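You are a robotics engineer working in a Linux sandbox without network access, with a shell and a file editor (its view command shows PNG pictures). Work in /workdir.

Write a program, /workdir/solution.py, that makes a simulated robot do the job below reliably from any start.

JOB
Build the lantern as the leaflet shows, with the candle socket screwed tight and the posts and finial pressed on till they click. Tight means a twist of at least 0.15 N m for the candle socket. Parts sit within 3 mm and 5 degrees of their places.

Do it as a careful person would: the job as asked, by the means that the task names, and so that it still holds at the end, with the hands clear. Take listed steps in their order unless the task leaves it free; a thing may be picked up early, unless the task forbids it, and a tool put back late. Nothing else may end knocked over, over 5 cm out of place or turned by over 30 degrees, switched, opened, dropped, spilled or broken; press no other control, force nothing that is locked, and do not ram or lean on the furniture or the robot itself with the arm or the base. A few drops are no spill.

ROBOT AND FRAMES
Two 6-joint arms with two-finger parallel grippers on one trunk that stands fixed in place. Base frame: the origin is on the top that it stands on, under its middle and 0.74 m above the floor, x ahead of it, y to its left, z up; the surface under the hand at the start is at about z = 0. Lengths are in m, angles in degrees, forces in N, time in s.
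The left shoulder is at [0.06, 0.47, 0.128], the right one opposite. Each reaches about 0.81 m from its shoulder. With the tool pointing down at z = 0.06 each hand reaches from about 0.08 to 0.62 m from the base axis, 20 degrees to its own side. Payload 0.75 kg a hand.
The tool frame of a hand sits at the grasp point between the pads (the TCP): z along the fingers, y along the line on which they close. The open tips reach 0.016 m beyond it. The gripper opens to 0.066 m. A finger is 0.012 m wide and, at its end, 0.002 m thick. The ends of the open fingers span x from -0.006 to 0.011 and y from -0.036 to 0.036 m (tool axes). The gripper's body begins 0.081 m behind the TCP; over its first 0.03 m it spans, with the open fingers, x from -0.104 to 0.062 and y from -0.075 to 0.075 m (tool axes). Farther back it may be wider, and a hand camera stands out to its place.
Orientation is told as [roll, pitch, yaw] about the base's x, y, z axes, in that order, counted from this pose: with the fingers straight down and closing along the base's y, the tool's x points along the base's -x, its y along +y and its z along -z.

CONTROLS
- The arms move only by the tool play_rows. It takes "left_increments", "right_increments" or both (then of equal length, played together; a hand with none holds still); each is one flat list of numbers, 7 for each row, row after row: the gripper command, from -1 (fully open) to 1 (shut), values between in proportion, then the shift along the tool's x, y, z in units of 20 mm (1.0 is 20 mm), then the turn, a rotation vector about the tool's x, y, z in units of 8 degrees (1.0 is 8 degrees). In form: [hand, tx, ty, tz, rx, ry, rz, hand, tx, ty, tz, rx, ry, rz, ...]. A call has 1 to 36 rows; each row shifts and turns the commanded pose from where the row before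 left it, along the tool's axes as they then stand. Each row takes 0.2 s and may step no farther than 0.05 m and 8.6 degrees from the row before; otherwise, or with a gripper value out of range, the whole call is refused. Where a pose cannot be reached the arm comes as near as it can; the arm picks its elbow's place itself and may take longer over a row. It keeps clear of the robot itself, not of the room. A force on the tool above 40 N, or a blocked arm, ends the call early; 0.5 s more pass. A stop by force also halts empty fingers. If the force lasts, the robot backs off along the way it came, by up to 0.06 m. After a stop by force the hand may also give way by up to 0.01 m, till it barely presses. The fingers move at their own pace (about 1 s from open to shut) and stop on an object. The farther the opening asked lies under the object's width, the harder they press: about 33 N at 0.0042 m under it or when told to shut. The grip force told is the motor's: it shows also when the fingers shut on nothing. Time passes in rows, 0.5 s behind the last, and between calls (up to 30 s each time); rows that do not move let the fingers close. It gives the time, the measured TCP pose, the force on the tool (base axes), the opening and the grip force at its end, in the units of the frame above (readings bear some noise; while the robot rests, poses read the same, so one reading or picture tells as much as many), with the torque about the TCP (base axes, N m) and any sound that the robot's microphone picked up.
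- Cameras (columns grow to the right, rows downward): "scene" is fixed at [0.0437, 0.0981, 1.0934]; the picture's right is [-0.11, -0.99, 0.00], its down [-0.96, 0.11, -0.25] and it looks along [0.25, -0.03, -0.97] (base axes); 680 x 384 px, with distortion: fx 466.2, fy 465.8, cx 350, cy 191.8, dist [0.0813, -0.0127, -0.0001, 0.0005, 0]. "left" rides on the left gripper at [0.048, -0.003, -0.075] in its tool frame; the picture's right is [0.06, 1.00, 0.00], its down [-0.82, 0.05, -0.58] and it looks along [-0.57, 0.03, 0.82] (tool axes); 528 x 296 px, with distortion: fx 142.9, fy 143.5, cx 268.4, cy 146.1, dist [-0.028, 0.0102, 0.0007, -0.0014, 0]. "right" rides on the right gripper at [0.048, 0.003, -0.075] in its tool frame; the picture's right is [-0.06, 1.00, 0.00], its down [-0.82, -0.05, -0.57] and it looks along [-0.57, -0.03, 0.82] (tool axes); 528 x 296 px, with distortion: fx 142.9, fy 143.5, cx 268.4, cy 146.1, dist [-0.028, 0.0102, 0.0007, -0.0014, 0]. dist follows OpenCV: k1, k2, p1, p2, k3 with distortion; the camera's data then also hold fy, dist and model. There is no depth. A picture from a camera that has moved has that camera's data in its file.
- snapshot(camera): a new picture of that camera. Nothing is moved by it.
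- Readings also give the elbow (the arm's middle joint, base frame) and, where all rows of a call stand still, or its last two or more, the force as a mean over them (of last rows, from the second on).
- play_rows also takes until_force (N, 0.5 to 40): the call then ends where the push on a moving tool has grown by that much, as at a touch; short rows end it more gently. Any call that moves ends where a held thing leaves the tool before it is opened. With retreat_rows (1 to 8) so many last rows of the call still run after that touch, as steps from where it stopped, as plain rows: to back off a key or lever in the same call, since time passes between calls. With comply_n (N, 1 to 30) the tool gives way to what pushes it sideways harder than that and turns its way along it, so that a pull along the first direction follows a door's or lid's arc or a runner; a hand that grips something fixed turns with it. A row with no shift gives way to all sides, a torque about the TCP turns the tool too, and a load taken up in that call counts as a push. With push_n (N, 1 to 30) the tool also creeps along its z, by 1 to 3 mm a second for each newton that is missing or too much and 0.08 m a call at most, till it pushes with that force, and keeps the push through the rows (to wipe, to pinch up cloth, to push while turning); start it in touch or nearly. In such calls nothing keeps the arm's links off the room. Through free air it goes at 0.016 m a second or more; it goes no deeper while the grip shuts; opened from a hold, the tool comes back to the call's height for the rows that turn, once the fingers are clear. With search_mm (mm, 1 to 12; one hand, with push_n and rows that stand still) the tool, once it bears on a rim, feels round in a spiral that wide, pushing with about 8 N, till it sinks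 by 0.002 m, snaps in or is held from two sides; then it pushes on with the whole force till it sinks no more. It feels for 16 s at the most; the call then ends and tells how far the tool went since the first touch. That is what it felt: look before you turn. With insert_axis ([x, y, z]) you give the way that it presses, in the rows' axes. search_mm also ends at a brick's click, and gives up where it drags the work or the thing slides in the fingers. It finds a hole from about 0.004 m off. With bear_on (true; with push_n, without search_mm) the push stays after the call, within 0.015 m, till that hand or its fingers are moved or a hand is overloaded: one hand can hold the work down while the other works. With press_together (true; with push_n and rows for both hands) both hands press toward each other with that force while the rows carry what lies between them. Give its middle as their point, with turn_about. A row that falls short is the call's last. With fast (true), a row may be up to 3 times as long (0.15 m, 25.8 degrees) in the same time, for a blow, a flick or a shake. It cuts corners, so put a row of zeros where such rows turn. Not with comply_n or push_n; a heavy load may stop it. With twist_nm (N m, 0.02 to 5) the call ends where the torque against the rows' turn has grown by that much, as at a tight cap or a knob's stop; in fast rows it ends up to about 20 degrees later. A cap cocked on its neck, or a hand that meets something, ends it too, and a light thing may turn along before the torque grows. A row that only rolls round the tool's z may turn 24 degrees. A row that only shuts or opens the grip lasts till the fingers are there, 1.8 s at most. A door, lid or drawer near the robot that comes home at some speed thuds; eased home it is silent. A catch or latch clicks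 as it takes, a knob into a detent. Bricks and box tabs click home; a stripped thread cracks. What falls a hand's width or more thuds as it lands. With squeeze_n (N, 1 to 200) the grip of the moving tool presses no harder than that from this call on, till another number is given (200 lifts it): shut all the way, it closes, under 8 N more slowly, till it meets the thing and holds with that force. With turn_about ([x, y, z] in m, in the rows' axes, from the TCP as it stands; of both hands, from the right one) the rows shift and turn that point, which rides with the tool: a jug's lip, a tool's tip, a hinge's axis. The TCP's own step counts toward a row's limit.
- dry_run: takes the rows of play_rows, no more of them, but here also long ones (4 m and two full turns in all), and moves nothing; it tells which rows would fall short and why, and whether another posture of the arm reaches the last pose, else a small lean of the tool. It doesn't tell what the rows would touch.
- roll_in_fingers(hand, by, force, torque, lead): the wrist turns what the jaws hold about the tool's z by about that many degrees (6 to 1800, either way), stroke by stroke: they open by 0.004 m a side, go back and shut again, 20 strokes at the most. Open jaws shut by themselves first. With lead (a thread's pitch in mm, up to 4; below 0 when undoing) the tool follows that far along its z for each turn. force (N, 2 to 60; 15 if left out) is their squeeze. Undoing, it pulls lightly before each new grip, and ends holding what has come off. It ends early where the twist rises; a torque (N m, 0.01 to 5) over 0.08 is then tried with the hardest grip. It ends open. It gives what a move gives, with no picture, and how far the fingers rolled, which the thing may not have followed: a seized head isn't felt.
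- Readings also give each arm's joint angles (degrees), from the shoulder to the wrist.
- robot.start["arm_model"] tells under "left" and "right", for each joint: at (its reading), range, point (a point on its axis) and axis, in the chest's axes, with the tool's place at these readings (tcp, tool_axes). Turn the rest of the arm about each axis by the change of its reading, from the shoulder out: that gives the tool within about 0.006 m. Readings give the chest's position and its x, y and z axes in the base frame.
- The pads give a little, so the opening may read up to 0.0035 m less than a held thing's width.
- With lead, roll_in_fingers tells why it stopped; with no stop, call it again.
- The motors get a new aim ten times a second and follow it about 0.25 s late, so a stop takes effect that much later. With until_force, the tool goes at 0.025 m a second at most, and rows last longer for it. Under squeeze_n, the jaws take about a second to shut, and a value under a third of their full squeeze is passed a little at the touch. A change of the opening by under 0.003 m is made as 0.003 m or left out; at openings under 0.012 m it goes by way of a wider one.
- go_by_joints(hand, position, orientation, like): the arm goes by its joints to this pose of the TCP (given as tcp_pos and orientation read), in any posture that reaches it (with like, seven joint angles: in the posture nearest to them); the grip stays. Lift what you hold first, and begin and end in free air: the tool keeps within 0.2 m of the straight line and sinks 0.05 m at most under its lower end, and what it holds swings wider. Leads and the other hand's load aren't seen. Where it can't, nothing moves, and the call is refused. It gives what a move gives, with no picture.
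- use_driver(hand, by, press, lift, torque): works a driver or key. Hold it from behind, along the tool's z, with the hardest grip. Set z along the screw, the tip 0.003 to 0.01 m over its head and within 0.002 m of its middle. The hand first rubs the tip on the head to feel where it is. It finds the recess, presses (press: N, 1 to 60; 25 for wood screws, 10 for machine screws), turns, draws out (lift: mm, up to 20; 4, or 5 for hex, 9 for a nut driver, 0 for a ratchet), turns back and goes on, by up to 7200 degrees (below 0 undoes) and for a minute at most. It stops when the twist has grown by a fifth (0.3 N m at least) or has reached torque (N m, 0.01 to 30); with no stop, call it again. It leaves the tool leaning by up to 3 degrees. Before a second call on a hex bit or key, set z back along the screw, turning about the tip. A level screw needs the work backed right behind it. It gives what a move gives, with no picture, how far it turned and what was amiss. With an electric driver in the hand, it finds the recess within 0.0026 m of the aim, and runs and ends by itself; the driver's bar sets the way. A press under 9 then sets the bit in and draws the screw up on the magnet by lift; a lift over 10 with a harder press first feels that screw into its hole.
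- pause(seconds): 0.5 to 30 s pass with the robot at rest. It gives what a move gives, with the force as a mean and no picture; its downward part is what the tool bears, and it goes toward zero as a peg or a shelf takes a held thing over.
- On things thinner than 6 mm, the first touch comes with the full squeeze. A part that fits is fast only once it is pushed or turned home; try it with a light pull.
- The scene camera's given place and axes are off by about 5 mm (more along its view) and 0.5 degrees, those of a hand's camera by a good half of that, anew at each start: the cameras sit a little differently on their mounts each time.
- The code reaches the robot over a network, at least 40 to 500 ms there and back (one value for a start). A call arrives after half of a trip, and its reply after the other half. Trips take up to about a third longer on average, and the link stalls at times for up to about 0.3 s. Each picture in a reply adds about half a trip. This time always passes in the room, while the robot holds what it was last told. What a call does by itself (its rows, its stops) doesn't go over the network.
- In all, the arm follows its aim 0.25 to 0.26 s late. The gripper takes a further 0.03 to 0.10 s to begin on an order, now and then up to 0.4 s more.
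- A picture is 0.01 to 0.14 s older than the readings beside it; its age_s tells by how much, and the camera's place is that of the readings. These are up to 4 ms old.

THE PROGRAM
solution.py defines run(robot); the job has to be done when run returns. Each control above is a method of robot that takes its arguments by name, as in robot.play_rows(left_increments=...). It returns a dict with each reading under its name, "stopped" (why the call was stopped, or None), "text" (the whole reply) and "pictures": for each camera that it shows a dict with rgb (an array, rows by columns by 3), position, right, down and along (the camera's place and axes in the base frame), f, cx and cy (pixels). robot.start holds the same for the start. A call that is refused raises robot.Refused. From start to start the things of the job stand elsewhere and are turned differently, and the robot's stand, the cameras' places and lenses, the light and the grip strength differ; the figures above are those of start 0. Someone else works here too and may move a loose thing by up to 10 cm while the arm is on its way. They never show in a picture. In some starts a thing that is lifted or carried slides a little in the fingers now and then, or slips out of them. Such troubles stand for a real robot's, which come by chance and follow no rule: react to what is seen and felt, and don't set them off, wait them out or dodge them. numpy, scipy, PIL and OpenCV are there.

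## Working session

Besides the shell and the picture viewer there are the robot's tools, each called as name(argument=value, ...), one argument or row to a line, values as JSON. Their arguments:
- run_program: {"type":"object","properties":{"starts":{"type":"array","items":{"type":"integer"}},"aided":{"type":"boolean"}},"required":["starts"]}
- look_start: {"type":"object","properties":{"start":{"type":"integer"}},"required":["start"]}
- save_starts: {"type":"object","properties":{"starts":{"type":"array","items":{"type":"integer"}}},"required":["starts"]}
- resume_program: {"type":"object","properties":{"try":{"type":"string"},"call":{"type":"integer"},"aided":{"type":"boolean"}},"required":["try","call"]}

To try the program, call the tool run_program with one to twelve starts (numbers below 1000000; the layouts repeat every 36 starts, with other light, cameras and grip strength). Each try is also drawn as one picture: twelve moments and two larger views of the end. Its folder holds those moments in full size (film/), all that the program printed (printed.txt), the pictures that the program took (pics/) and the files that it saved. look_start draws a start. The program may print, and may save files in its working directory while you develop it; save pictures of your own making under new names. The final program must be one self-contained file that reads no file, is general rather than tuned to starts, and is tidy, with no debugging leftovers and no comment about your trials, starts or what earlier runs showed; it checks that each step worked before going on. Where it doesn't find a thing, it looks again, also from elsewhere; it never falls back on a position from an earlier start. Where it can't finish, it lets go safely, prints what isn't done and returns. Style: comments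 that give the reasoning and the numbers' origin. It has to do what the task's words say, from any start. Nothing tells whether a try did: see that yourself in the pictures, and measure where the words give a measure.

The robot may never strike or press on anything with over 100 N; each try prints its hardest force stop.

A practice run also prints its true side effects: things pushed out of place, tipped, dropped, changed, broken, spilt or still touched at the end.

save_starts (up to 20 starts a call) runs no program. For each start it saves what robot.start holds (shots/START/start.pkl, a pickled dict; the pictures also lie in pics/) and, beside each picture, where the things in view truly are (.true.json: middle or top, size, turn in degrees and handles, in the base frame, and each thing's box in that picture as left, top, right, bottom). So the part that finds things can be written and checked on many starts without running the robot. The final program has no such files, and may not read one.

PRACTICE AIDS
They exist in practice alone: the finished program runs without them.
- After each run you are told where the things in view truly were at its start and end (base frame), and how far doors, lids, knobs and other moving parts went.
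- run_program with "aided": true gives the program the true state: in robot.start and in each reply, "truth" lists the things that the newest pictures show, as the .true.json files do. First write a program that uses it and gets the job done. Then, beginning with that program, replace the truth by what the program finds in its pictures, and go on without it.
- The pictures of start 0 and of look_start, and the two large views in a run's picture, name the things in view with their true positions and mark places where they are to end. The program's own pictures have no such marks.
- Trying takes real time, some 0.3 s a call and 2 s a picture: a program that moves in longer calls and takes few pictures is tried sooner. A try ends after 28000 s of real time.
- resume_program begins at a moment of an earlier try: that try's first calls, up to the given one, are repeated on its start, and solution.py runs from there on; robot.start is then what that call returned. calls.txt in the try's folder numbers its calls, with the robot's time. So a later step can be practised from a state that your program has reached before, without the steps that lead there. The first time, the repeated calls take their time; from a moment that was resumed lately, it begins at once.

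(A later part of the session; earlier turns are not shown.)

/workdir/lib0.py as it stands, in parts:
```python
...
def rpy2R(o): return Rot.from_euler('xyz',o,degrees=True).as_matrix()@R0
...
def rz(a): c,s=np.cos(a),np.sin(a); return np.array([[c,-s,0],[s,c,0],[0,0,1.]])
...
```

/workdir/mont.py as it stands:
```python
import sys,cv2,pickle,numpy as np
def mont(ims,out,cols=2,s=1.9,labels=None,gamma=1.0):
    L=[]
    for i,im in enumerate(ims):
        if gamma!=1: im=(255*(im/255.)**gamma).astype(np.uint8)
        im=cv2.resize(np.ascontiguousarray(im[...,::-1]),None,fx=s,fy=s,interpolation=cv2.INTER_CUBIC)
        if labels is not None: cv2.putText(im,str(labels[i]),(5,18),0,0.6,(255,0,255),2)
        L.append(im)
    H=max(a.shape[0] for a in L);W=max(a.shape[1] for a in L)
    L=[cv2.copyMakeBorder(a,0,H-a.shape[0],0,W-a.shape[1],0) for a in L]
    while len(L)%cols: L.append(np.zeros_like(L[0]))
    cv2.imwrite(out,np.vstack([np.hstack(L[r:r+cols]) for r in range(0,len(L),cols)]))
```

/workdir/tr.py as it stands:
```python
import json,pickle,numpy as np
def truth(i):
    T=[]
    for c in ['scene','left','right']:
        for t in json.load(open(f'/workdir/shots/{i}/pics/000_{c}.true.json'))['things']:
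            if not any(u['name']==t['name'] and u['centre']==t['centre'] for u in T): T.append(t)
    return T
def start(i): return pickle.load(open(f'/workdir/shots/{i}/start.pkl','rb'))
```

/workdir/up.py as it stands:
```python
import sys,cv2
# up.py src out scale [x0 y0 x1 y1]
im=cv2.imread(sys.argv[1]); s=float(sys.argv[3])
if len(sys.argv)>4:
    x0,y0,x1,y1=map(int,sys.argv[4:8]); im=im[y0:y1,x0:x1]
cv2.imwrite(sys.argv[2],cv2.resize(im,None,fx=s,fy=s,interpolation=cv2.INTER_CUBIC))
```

View /workdir/v/a.png

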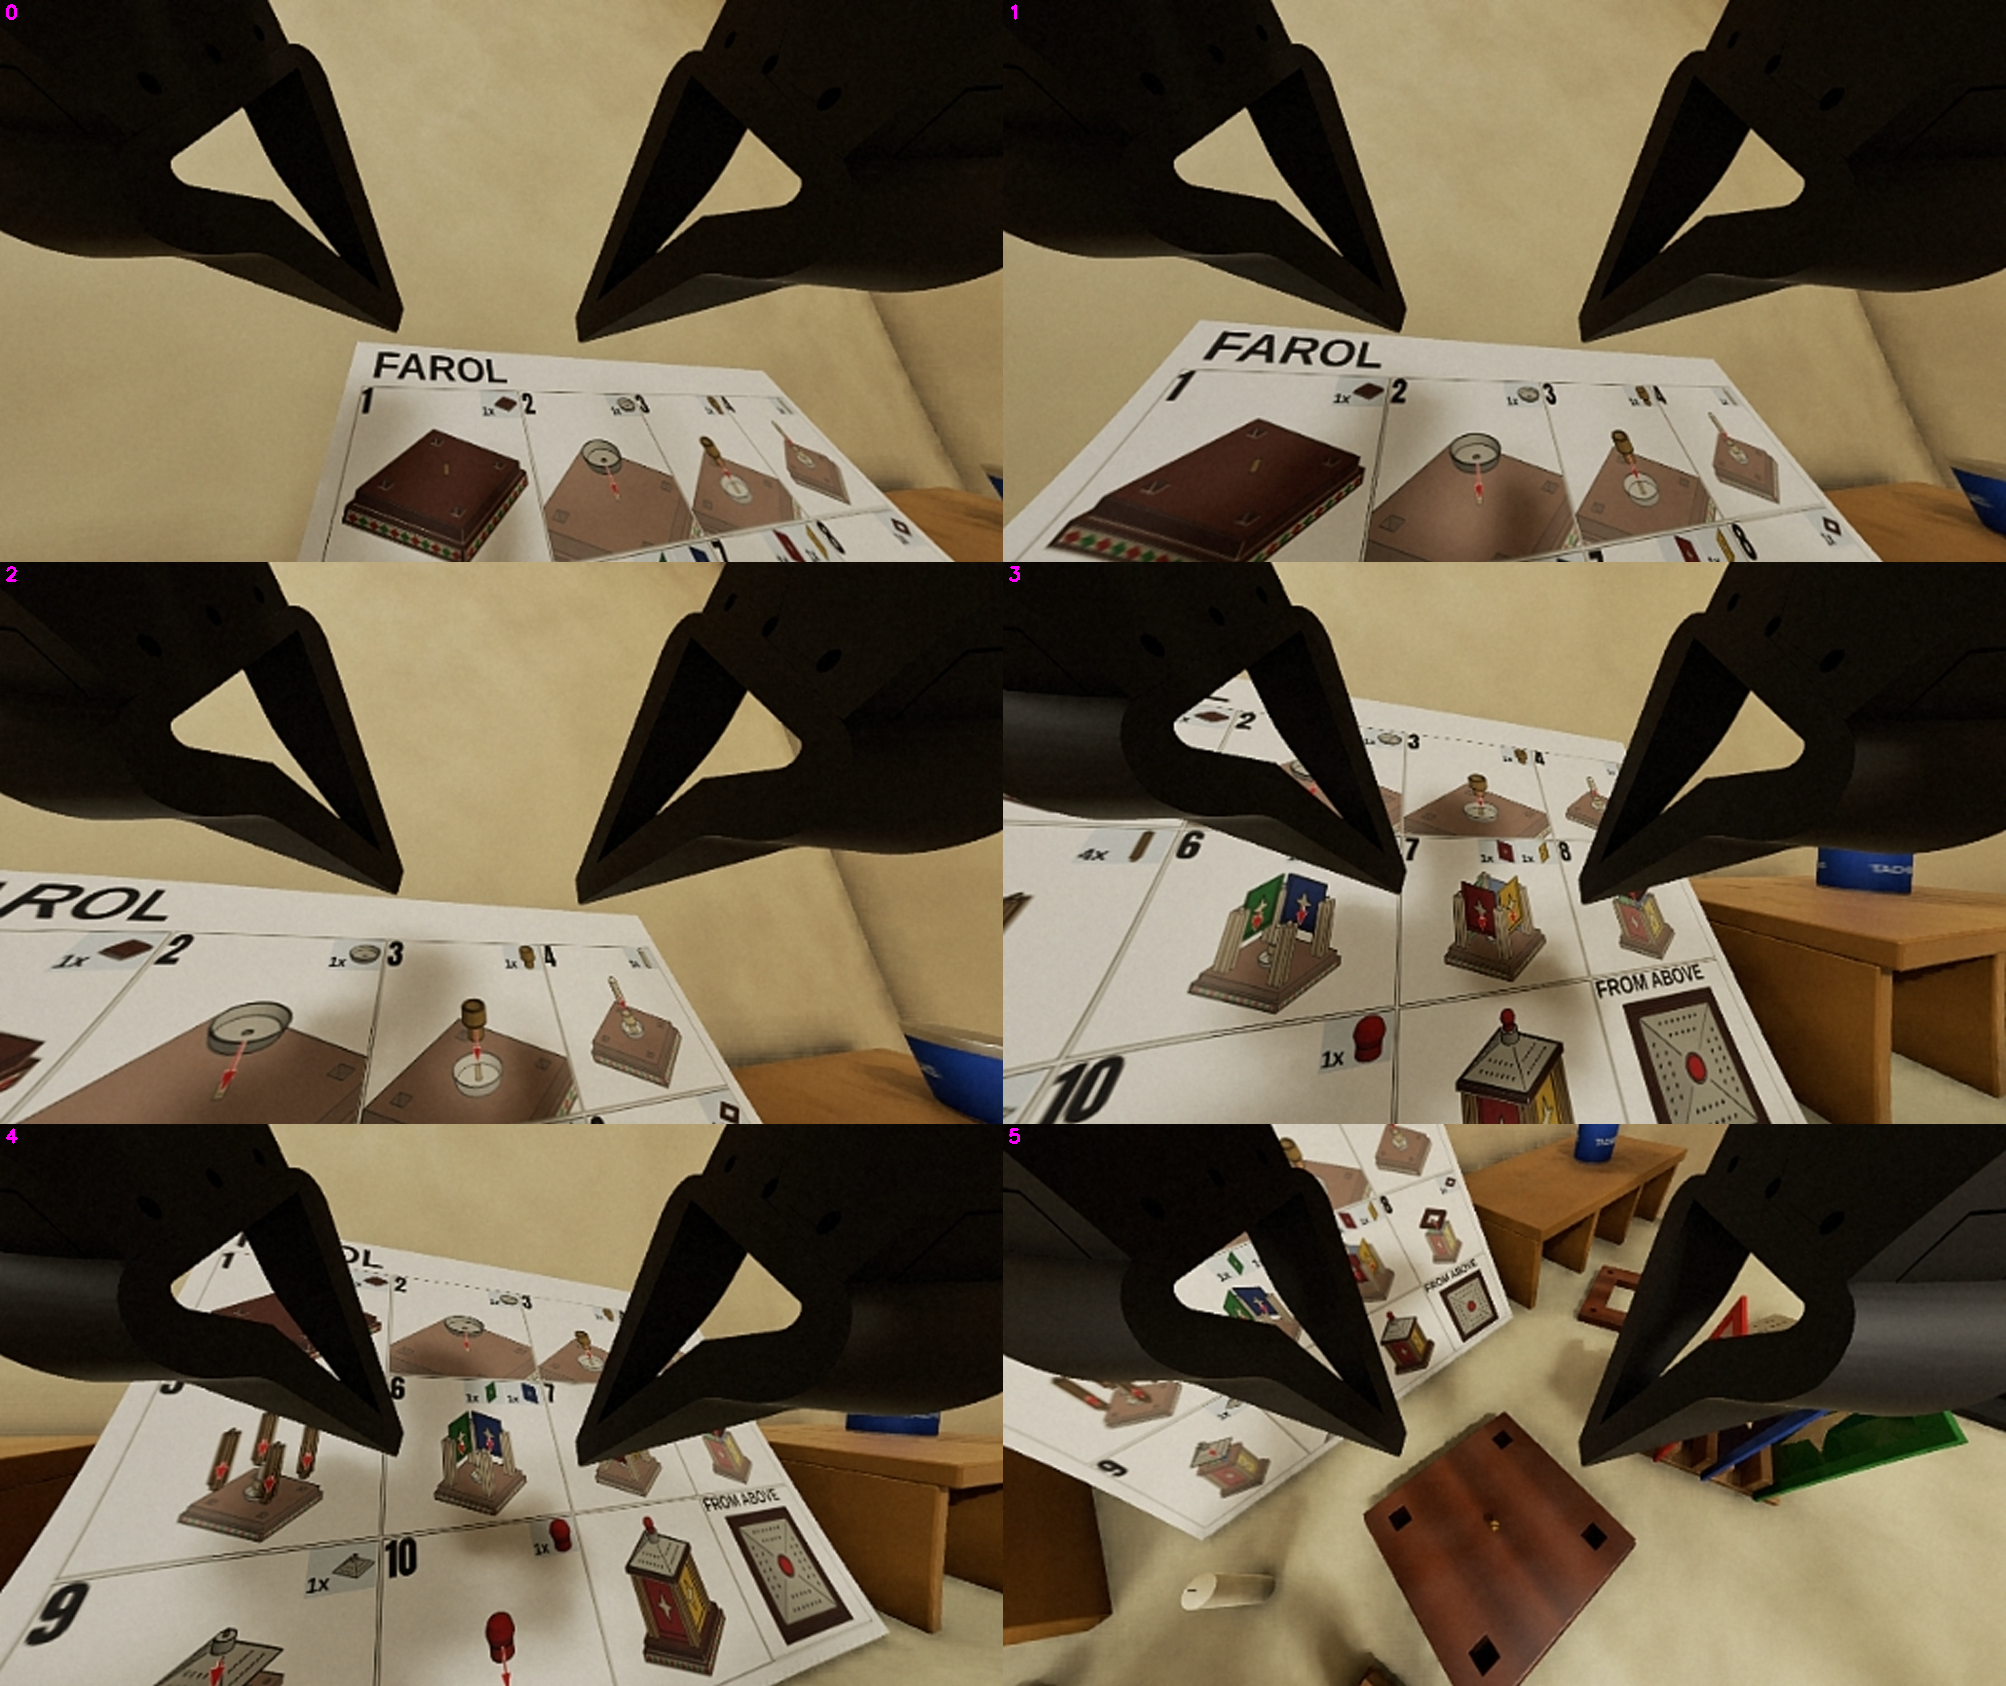

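View /workdir/v/b.png

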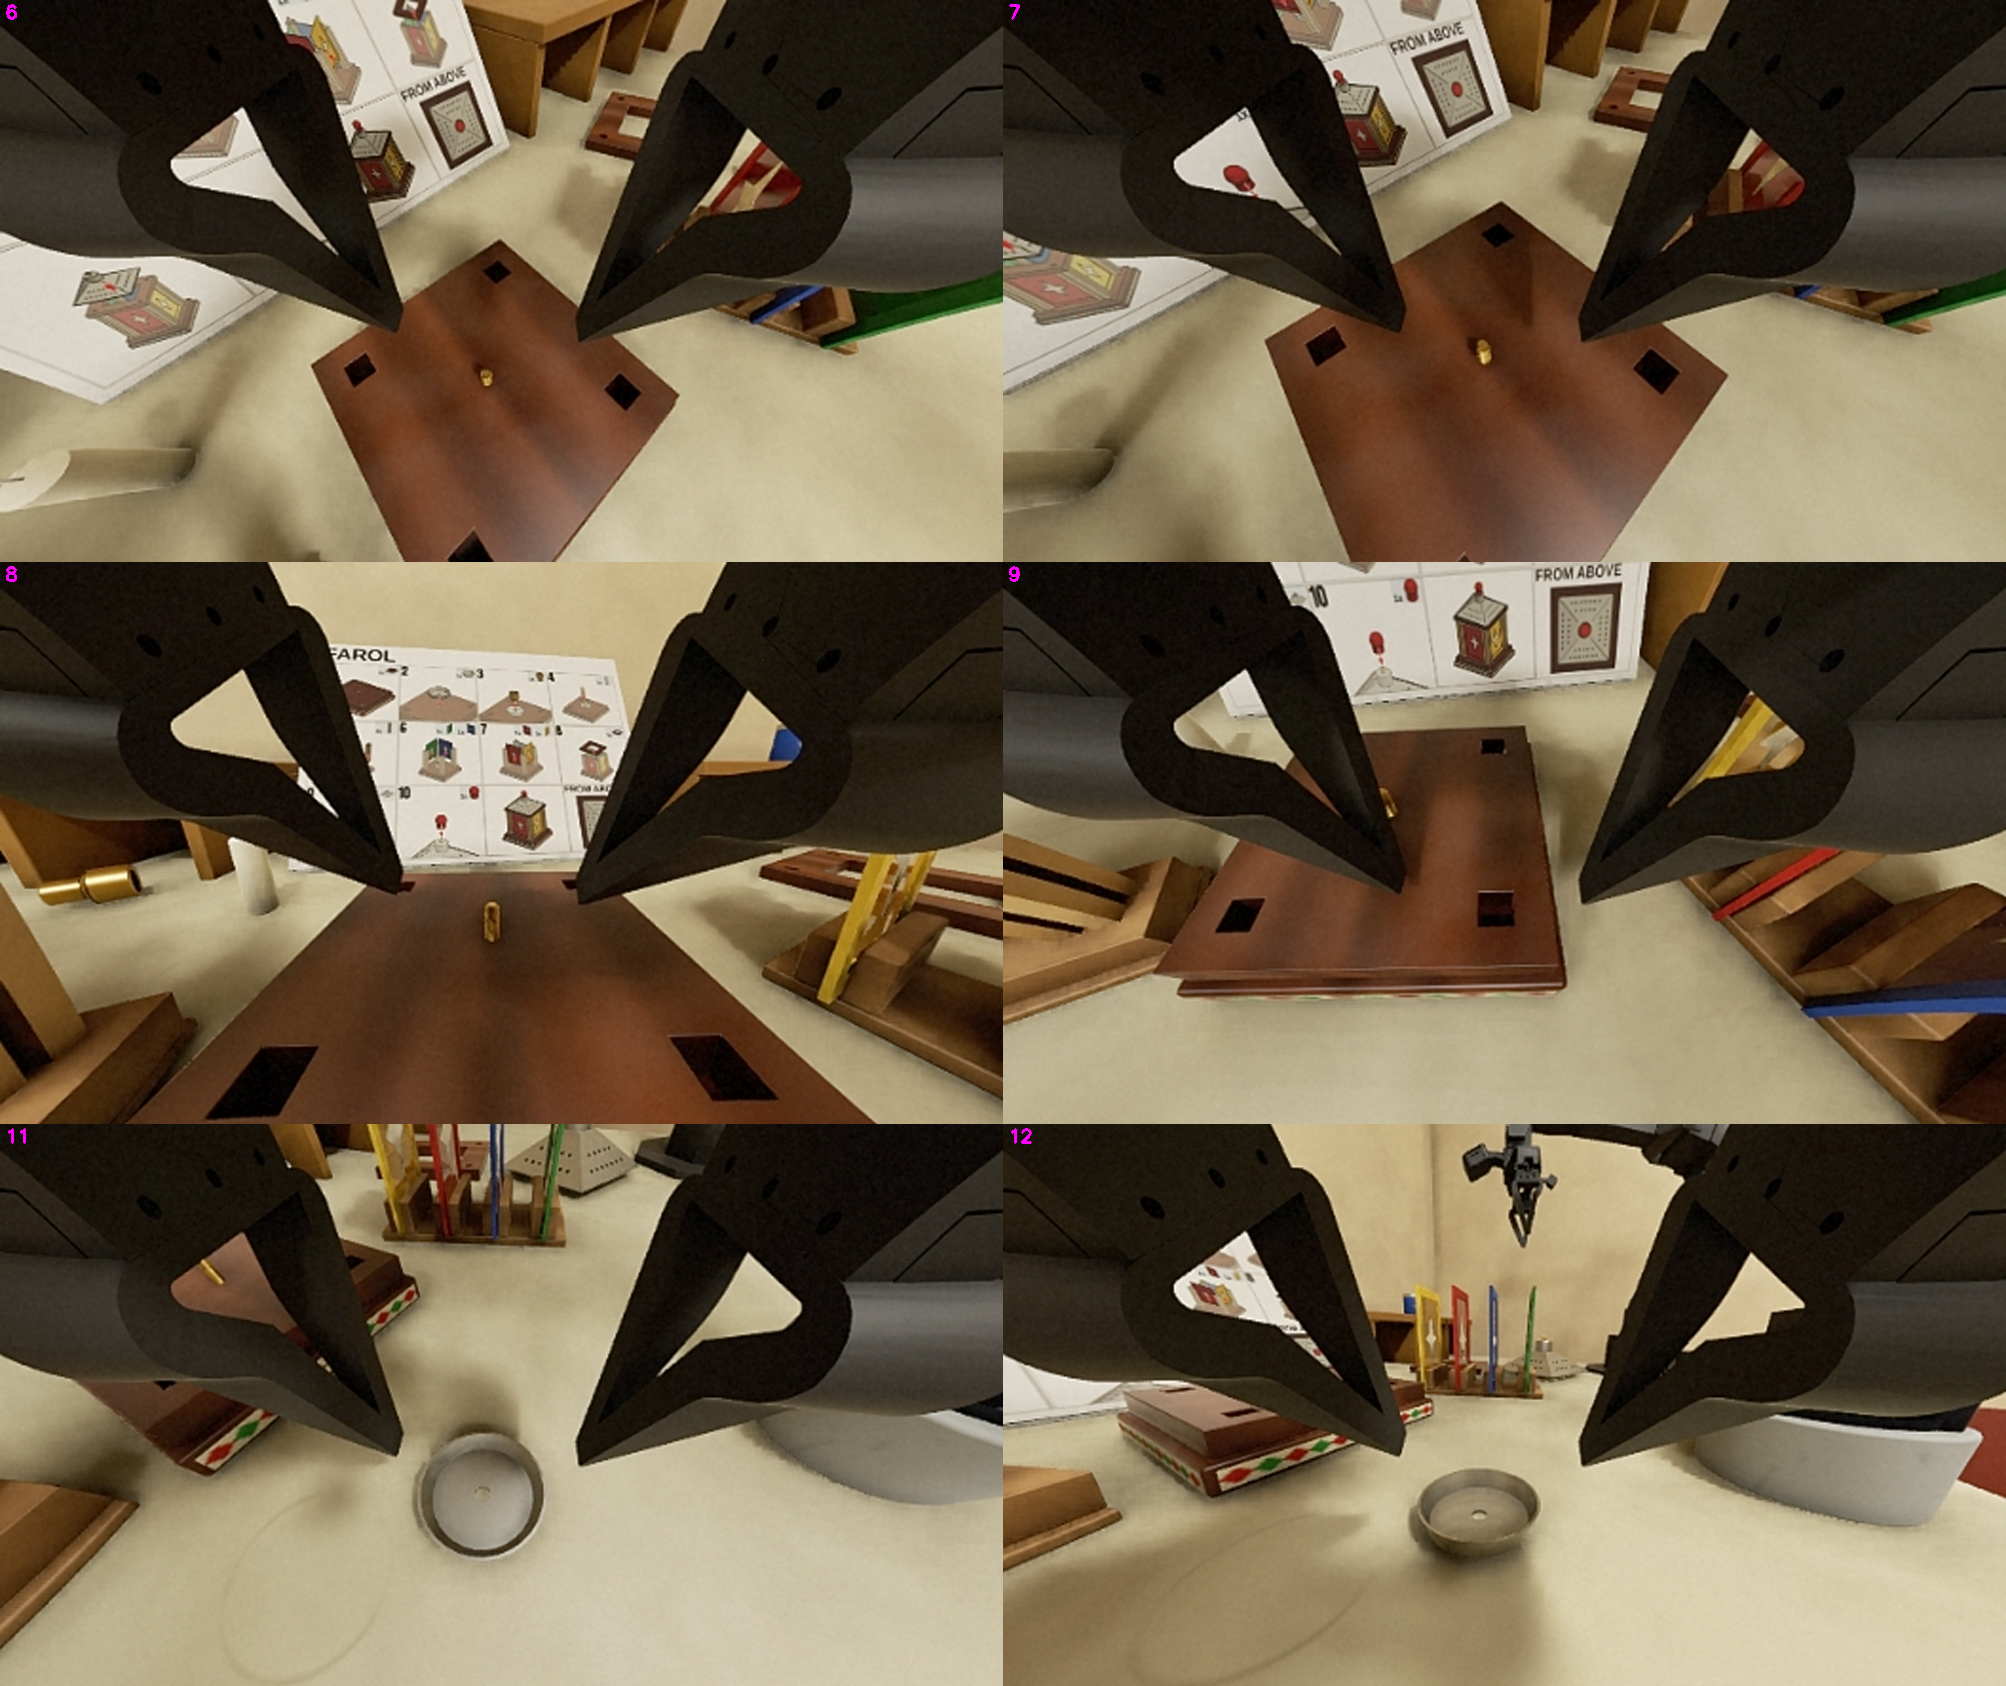

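```bash
cd /workdir; python3 - <<'E'
from mont import *
L=pickle.load(open('runs/004_start0/log.pkl','rb'))
def c(i): return L[i][3]['rgb'][::-1,::-1][90:296,130:400]
I=[14,15,16,17,19,20,22,24,26]
mont([c(i) for i in I],'v/a.png',cols=3,s=2.5,labels=I,gamma=0.8)
I=[28,29,31,32,33,34,35,36,30]
mont([c(i) for i in I],'v/b.png',cols=3,s=2.5,labels=I,gamma=0.8)
E
```

```text
(no output)
```

View /workdir/v/a.png

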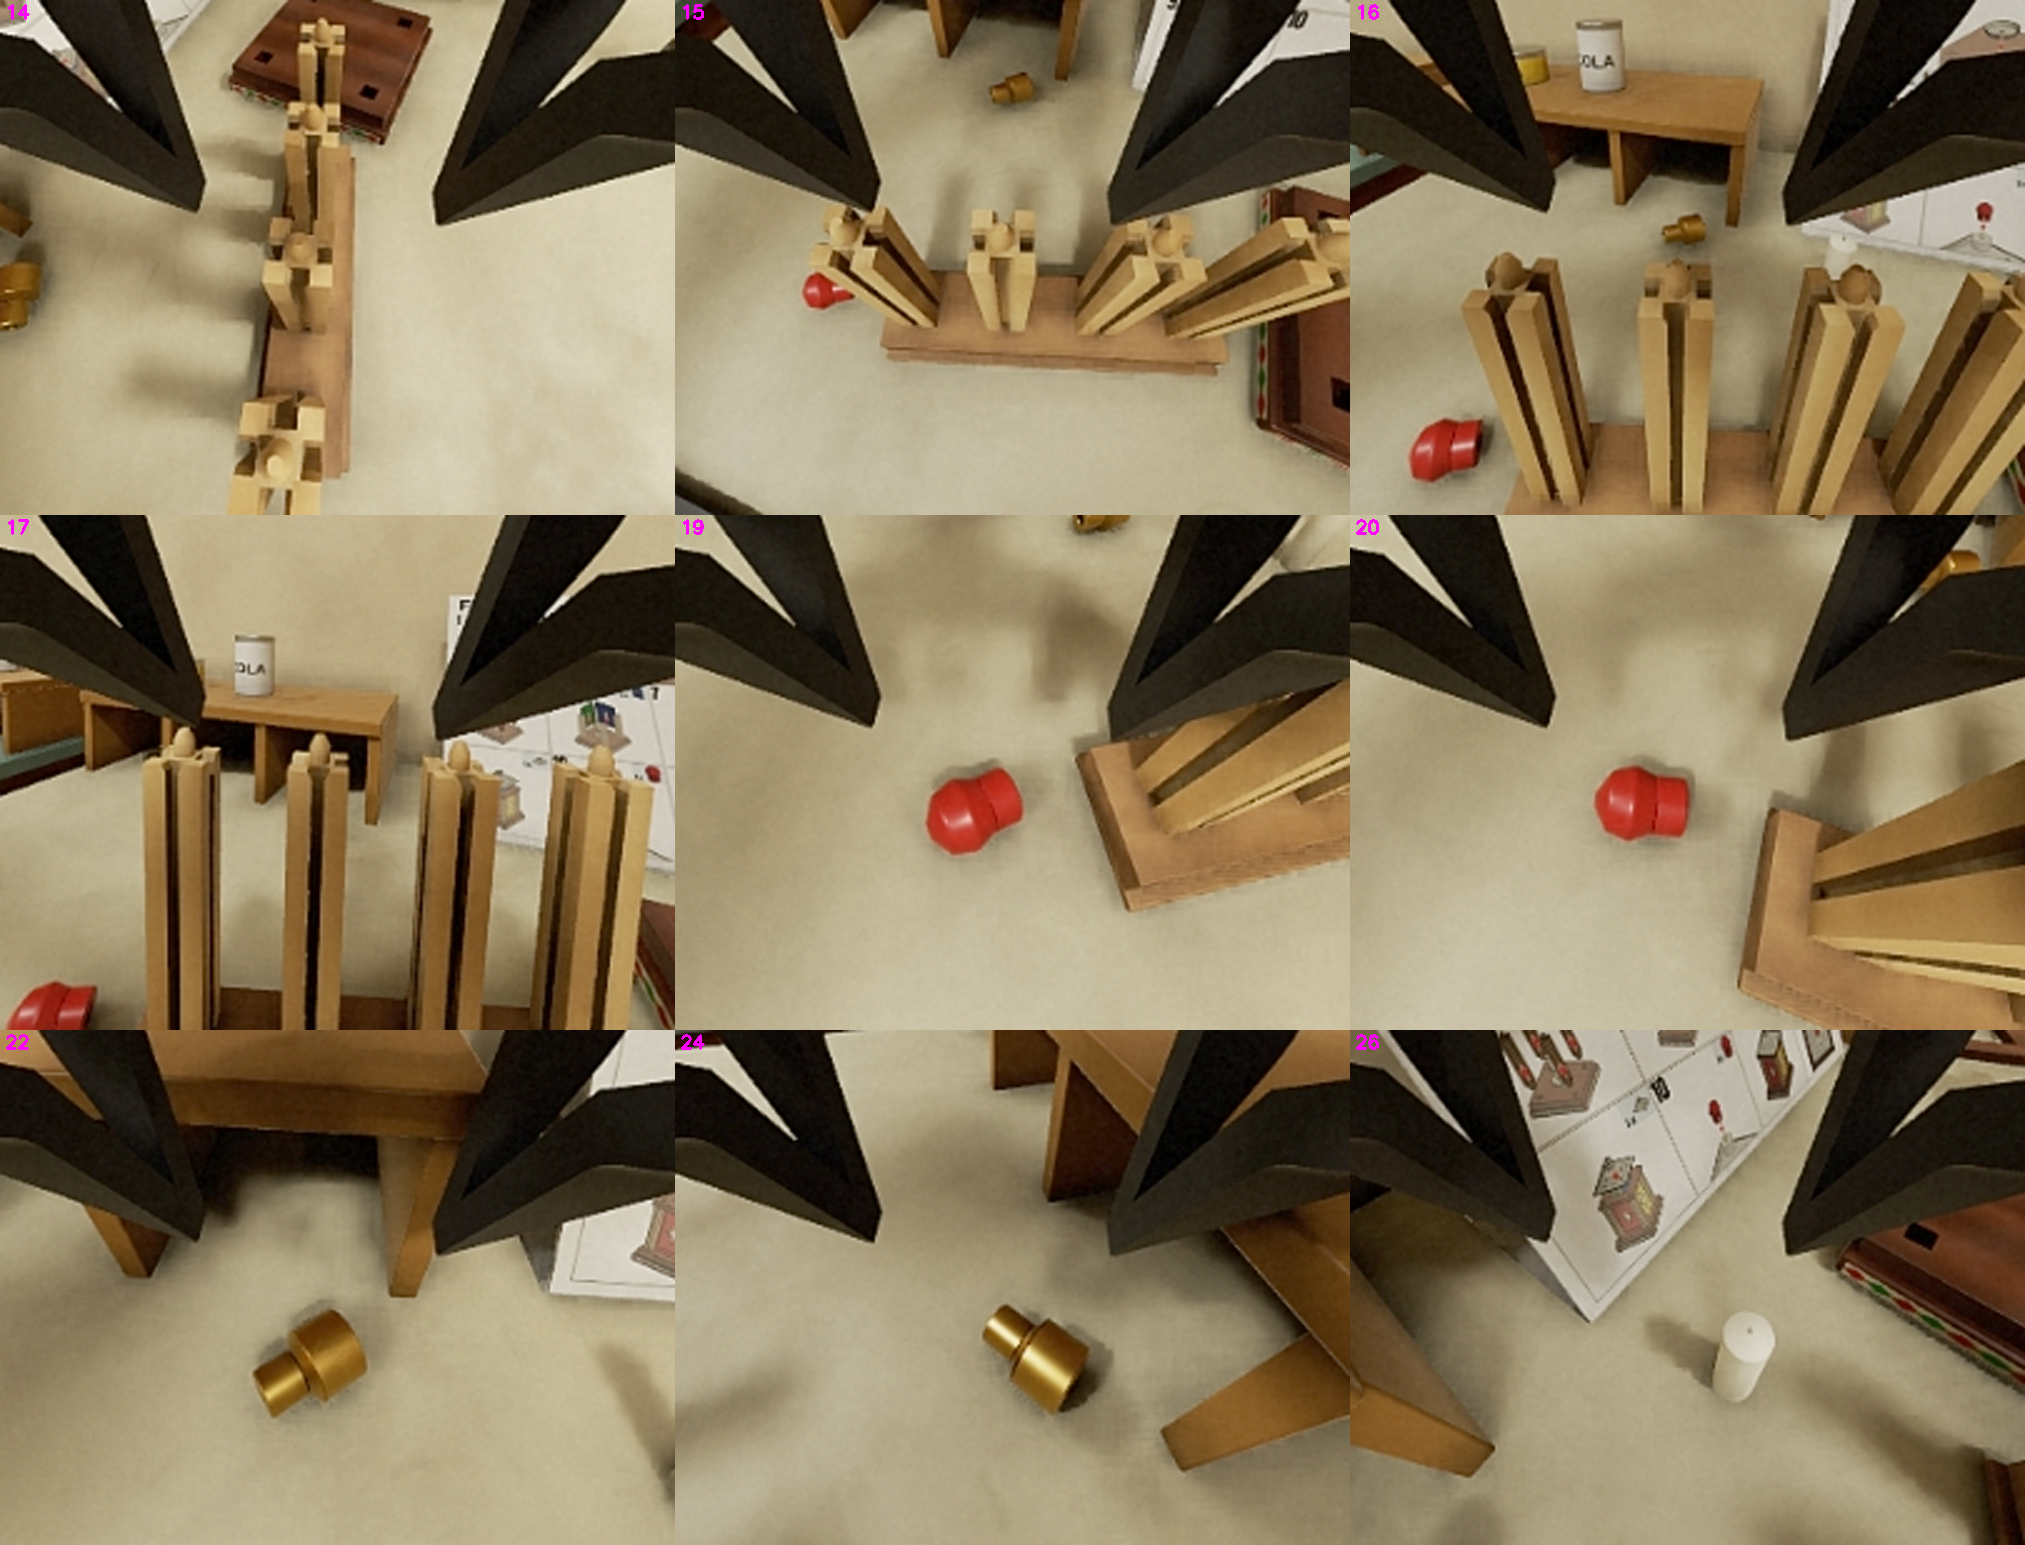

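View /workdir/v/b.png

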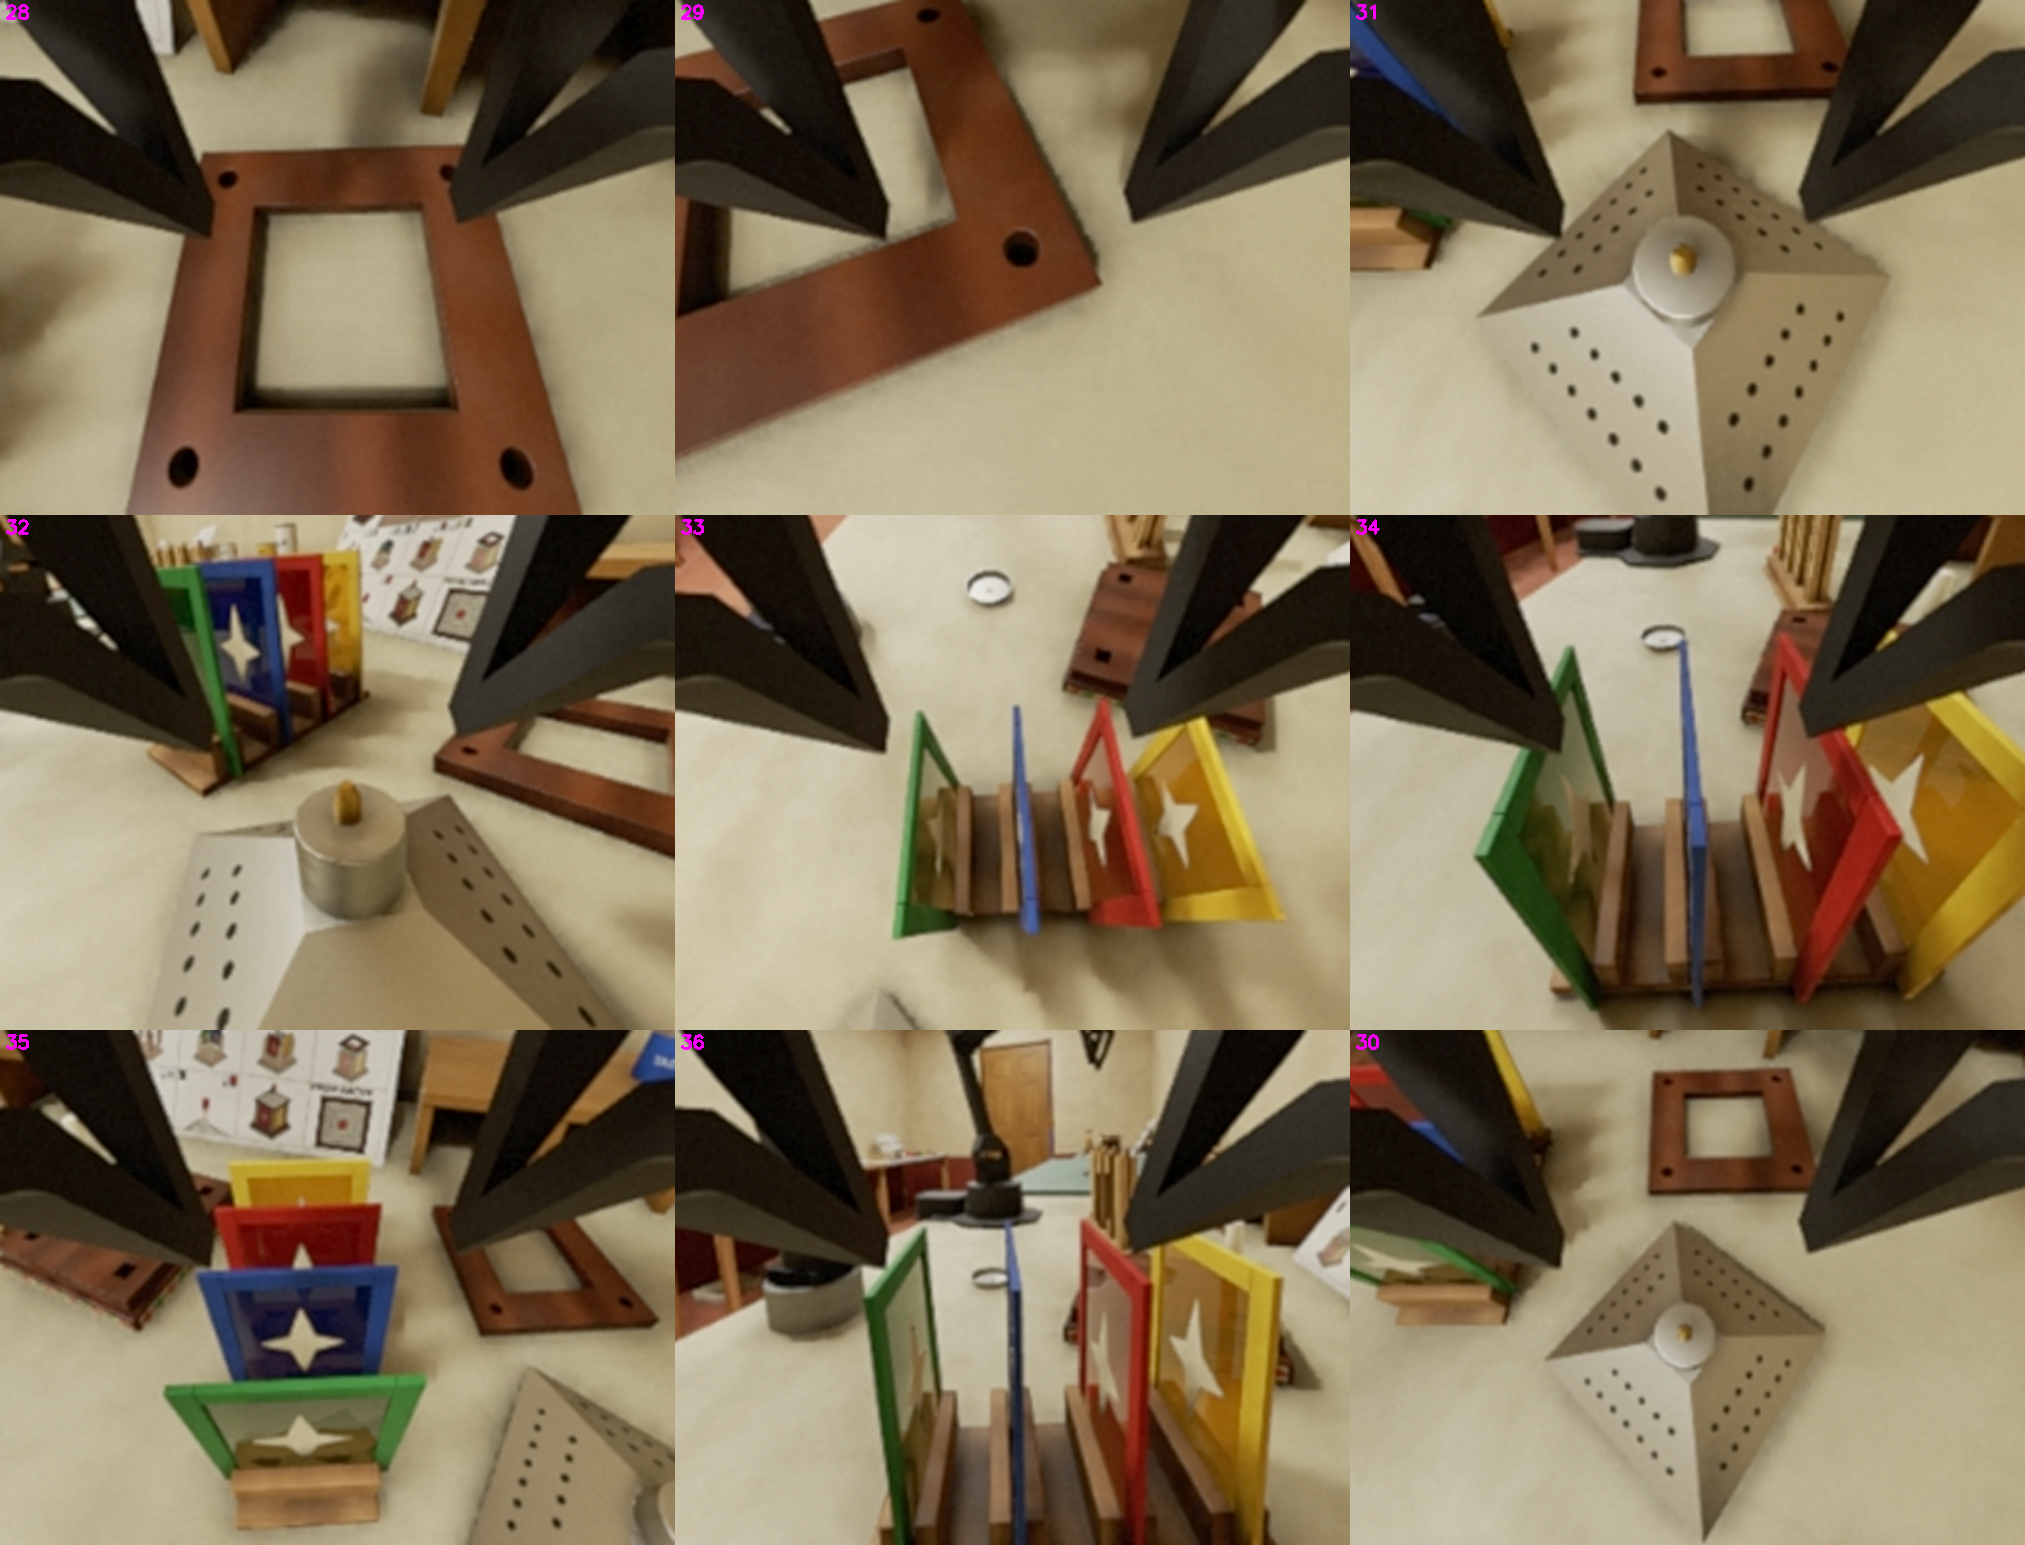

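```bash
cd /workdir
cat > vis0.py <<'E'
import numpy as np,cv2
from scipy.spatial.transform import Rotation as Rot
class Cam:
    def __init__(s,c):
        s.p=np.array(c['position'],float); R=np.array([c['right'],c['down'],c['along']]).T
        u,_,v=np.linalg.svd(R); s.R=u@v
        s.f=np.array([c['f'],c.get('fy',c['f'])]); s.c=np.array([c['cx'],c['cy']]); s.d=np.array(c['dist']); s.rgb=c['rgb']
        s.img=s.rgb.astype(np.float32)
    def proj(s,X,p=None,R=None):
        Y=(X-(s.p if p is None else p))@(s.R if R is None else R)
        z=np.maximum(Y[...,2],1e-3); x=Y[...,0]/z;y=Y[...,1]/z; r2=np.minimum(x*x+y*y,6)
        k1,k2,p1,p2,k3=s.d; g=1+r2*(k1+r2*(k2+r2*k3))
        return np.stack([x*g+2*p1*x*y+p2*(r2+2*x*x),y*g+p1*(r2+2*y*y)+2*p2*x*y],-1)*s.f+s.c
    def ray(s,uv):
        K=np.array([[s.f[0],0,s.c[0]],[0,s.f[1],s.c[1]],[0,0,1]])
        x=cv2.undistortPointsIter(np.array(uv,float).reshape(-1,1,2),K,s.d,None,None,(3,30,1e-9)).reshape(-1,2)
        return np.c_[x,np.ones(len(x))]@s.R.T
E
python3 - <<'E'
from vis0 import *
from lib0 import *
import pickle
from scipy.optimize import least_squares
L=pickle.load(open('runs/004_start0/log.pkl','rb'))
# hand-read points from the turned, 1.9x montage
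def uv(x,y,ox,oy): return np.array([527-((x-ox+0.5)/1.9-0.5),295-((y-oy+0.5)/1.9-0.5)])
# corners order: 0 (+x,-y) 1 (+x,+y) 2 (-x,+y) 3 (-x,-y)
obs={5:(1003,1124,{'c0':(1504,1413),'c1':(1365,1515),'c3':(1632,1537),'h0':(1501,1439),'h1':(1399,1518),'h2':(1483,1655),'h3':(1594,1536)}),
6:(0,0,{'c0':(500,240),'c1':(312,367),'c3':(678,395),'h0':(497,272),'h1':(360,370),'h3':(623,391),'s':(487,380)}),
7:(1003,0,{'c0':(1501,201),'c1':(1265,343),'c3':(1728,376),'h0':(1497,235),'h1':(1325,346),'h3':(1656,371),'s':(1485,354)}),
8:(0,562,{'h2':(265,1080),'h3':(722,1066),'s':(492,902)}),
9:(1003,562,{'c0':(1525,726),'h0':(1494,746),'h2':(1238,915),'h3':(1496,909),'c3':(1540,966),'c2':(1155,975)})}
sg=np.array([[1,-1],[1,1],[-1,1],[-1,-1]])
C=np.array([0.365,0.074,0]);Rb=rz(np.radians(-6))
def pt(k,g):
    if k=='s': return C+[0,0,0.052]
    return C+Rb@np.r_[sg[int(k[1])]*(g[0] if k[0]=='c' else g[1]),g[2]]
I=list(obs)
cams={i:Cam(L[i][3]) for i in I}
def res(x):
    out=[]
    for n,i in enumerate(I):
        c=cams[i];d=x[3+6*n:9+6*n];ox,oy,P=obs[i]
        for k,v in P.items(): out+=list(c.proj(pt(k,x[:3]),c.p+d[:3],Rot.from_rotvec(d[3:]).as_matrix()@c.R)-uv(*v,ox,oy))
        out+=list(d[:3]/0.02)+list(d[3:]/0.2)
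    return np.array(out)
r=least_squares(res,np.r_[0.075,0.055,0.03,np.zeros(6*len(I))]);print(r.x[:3],np.sqrt(np.mean(r.fun**2)))
for n,i in enumerate(I):
    d=r.x[3+6*n:9+6*n];c=cams[i];p=np.array(L[i][2]['left_tcp_pos']);R=rpy2R(L[i][2]['left_orientation'])
    D=Rot.from_rotvec(d[3:]).as_matrix()
    print(i,'cam dp',np.round(d[:3]*1e3,1),'rot',np.round(np.degrees(d[3:]),1),'tool',np.round(np.degrees(R.T@d[3:]),1),'tcp dp',np.round((c.p+d[:3]+D@(p-c.p)-p)*1e3,1), 'cam in tool',np.round(R.T@(c.p-p),4))
E
```

```text
[0.07412464 0.05314461 0.04420431] 0.6976176301533443
5 cam dp [-3.3 -0.3 -0.5] rot [ 0.8 -1.8 -0.4] tool [-1.9 -0.6  0.3] tcp dp [-1.1  0.6  0.1] cam in tool [ 0.0473 -0.003  -0.0763]
6 cam dp [ 2.5 -0.8  2.3] rot [ 1.3 -0.5 -0.8] tool [-1.2  0.7  0.7] tcp dp [2.7 0.6 1.8] cam in tool [ 0.0472 -0.0029 -0.0763]
7 cam dp [ 2.  -0.6  2.9] rot [ 1.2 -0.6 -0.9] tool [-1.3  0.5  0.9] tcp dp [2.2 0.5 2.5] cam in tool [ 0.0472 -0.0029 -0.0761]
8 cam dp [17.2 -1.6  9.5] rot [ 1.6  9.  -1.3] tool [0.9 9.1 1.2] tcp dp [10.9 -2.4 -3.4] cam in tool [ 0.0468 -0.003  -0.076 ]
9 cam dp [19.  17.9 21. ] rot [-6.8  7.6 -1.5] tool [8.  6.3 1.8] tcp dp [ 8.2  7.4 16.9] cam in tool [ 0.0472 -0.003  -0.0762]
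```

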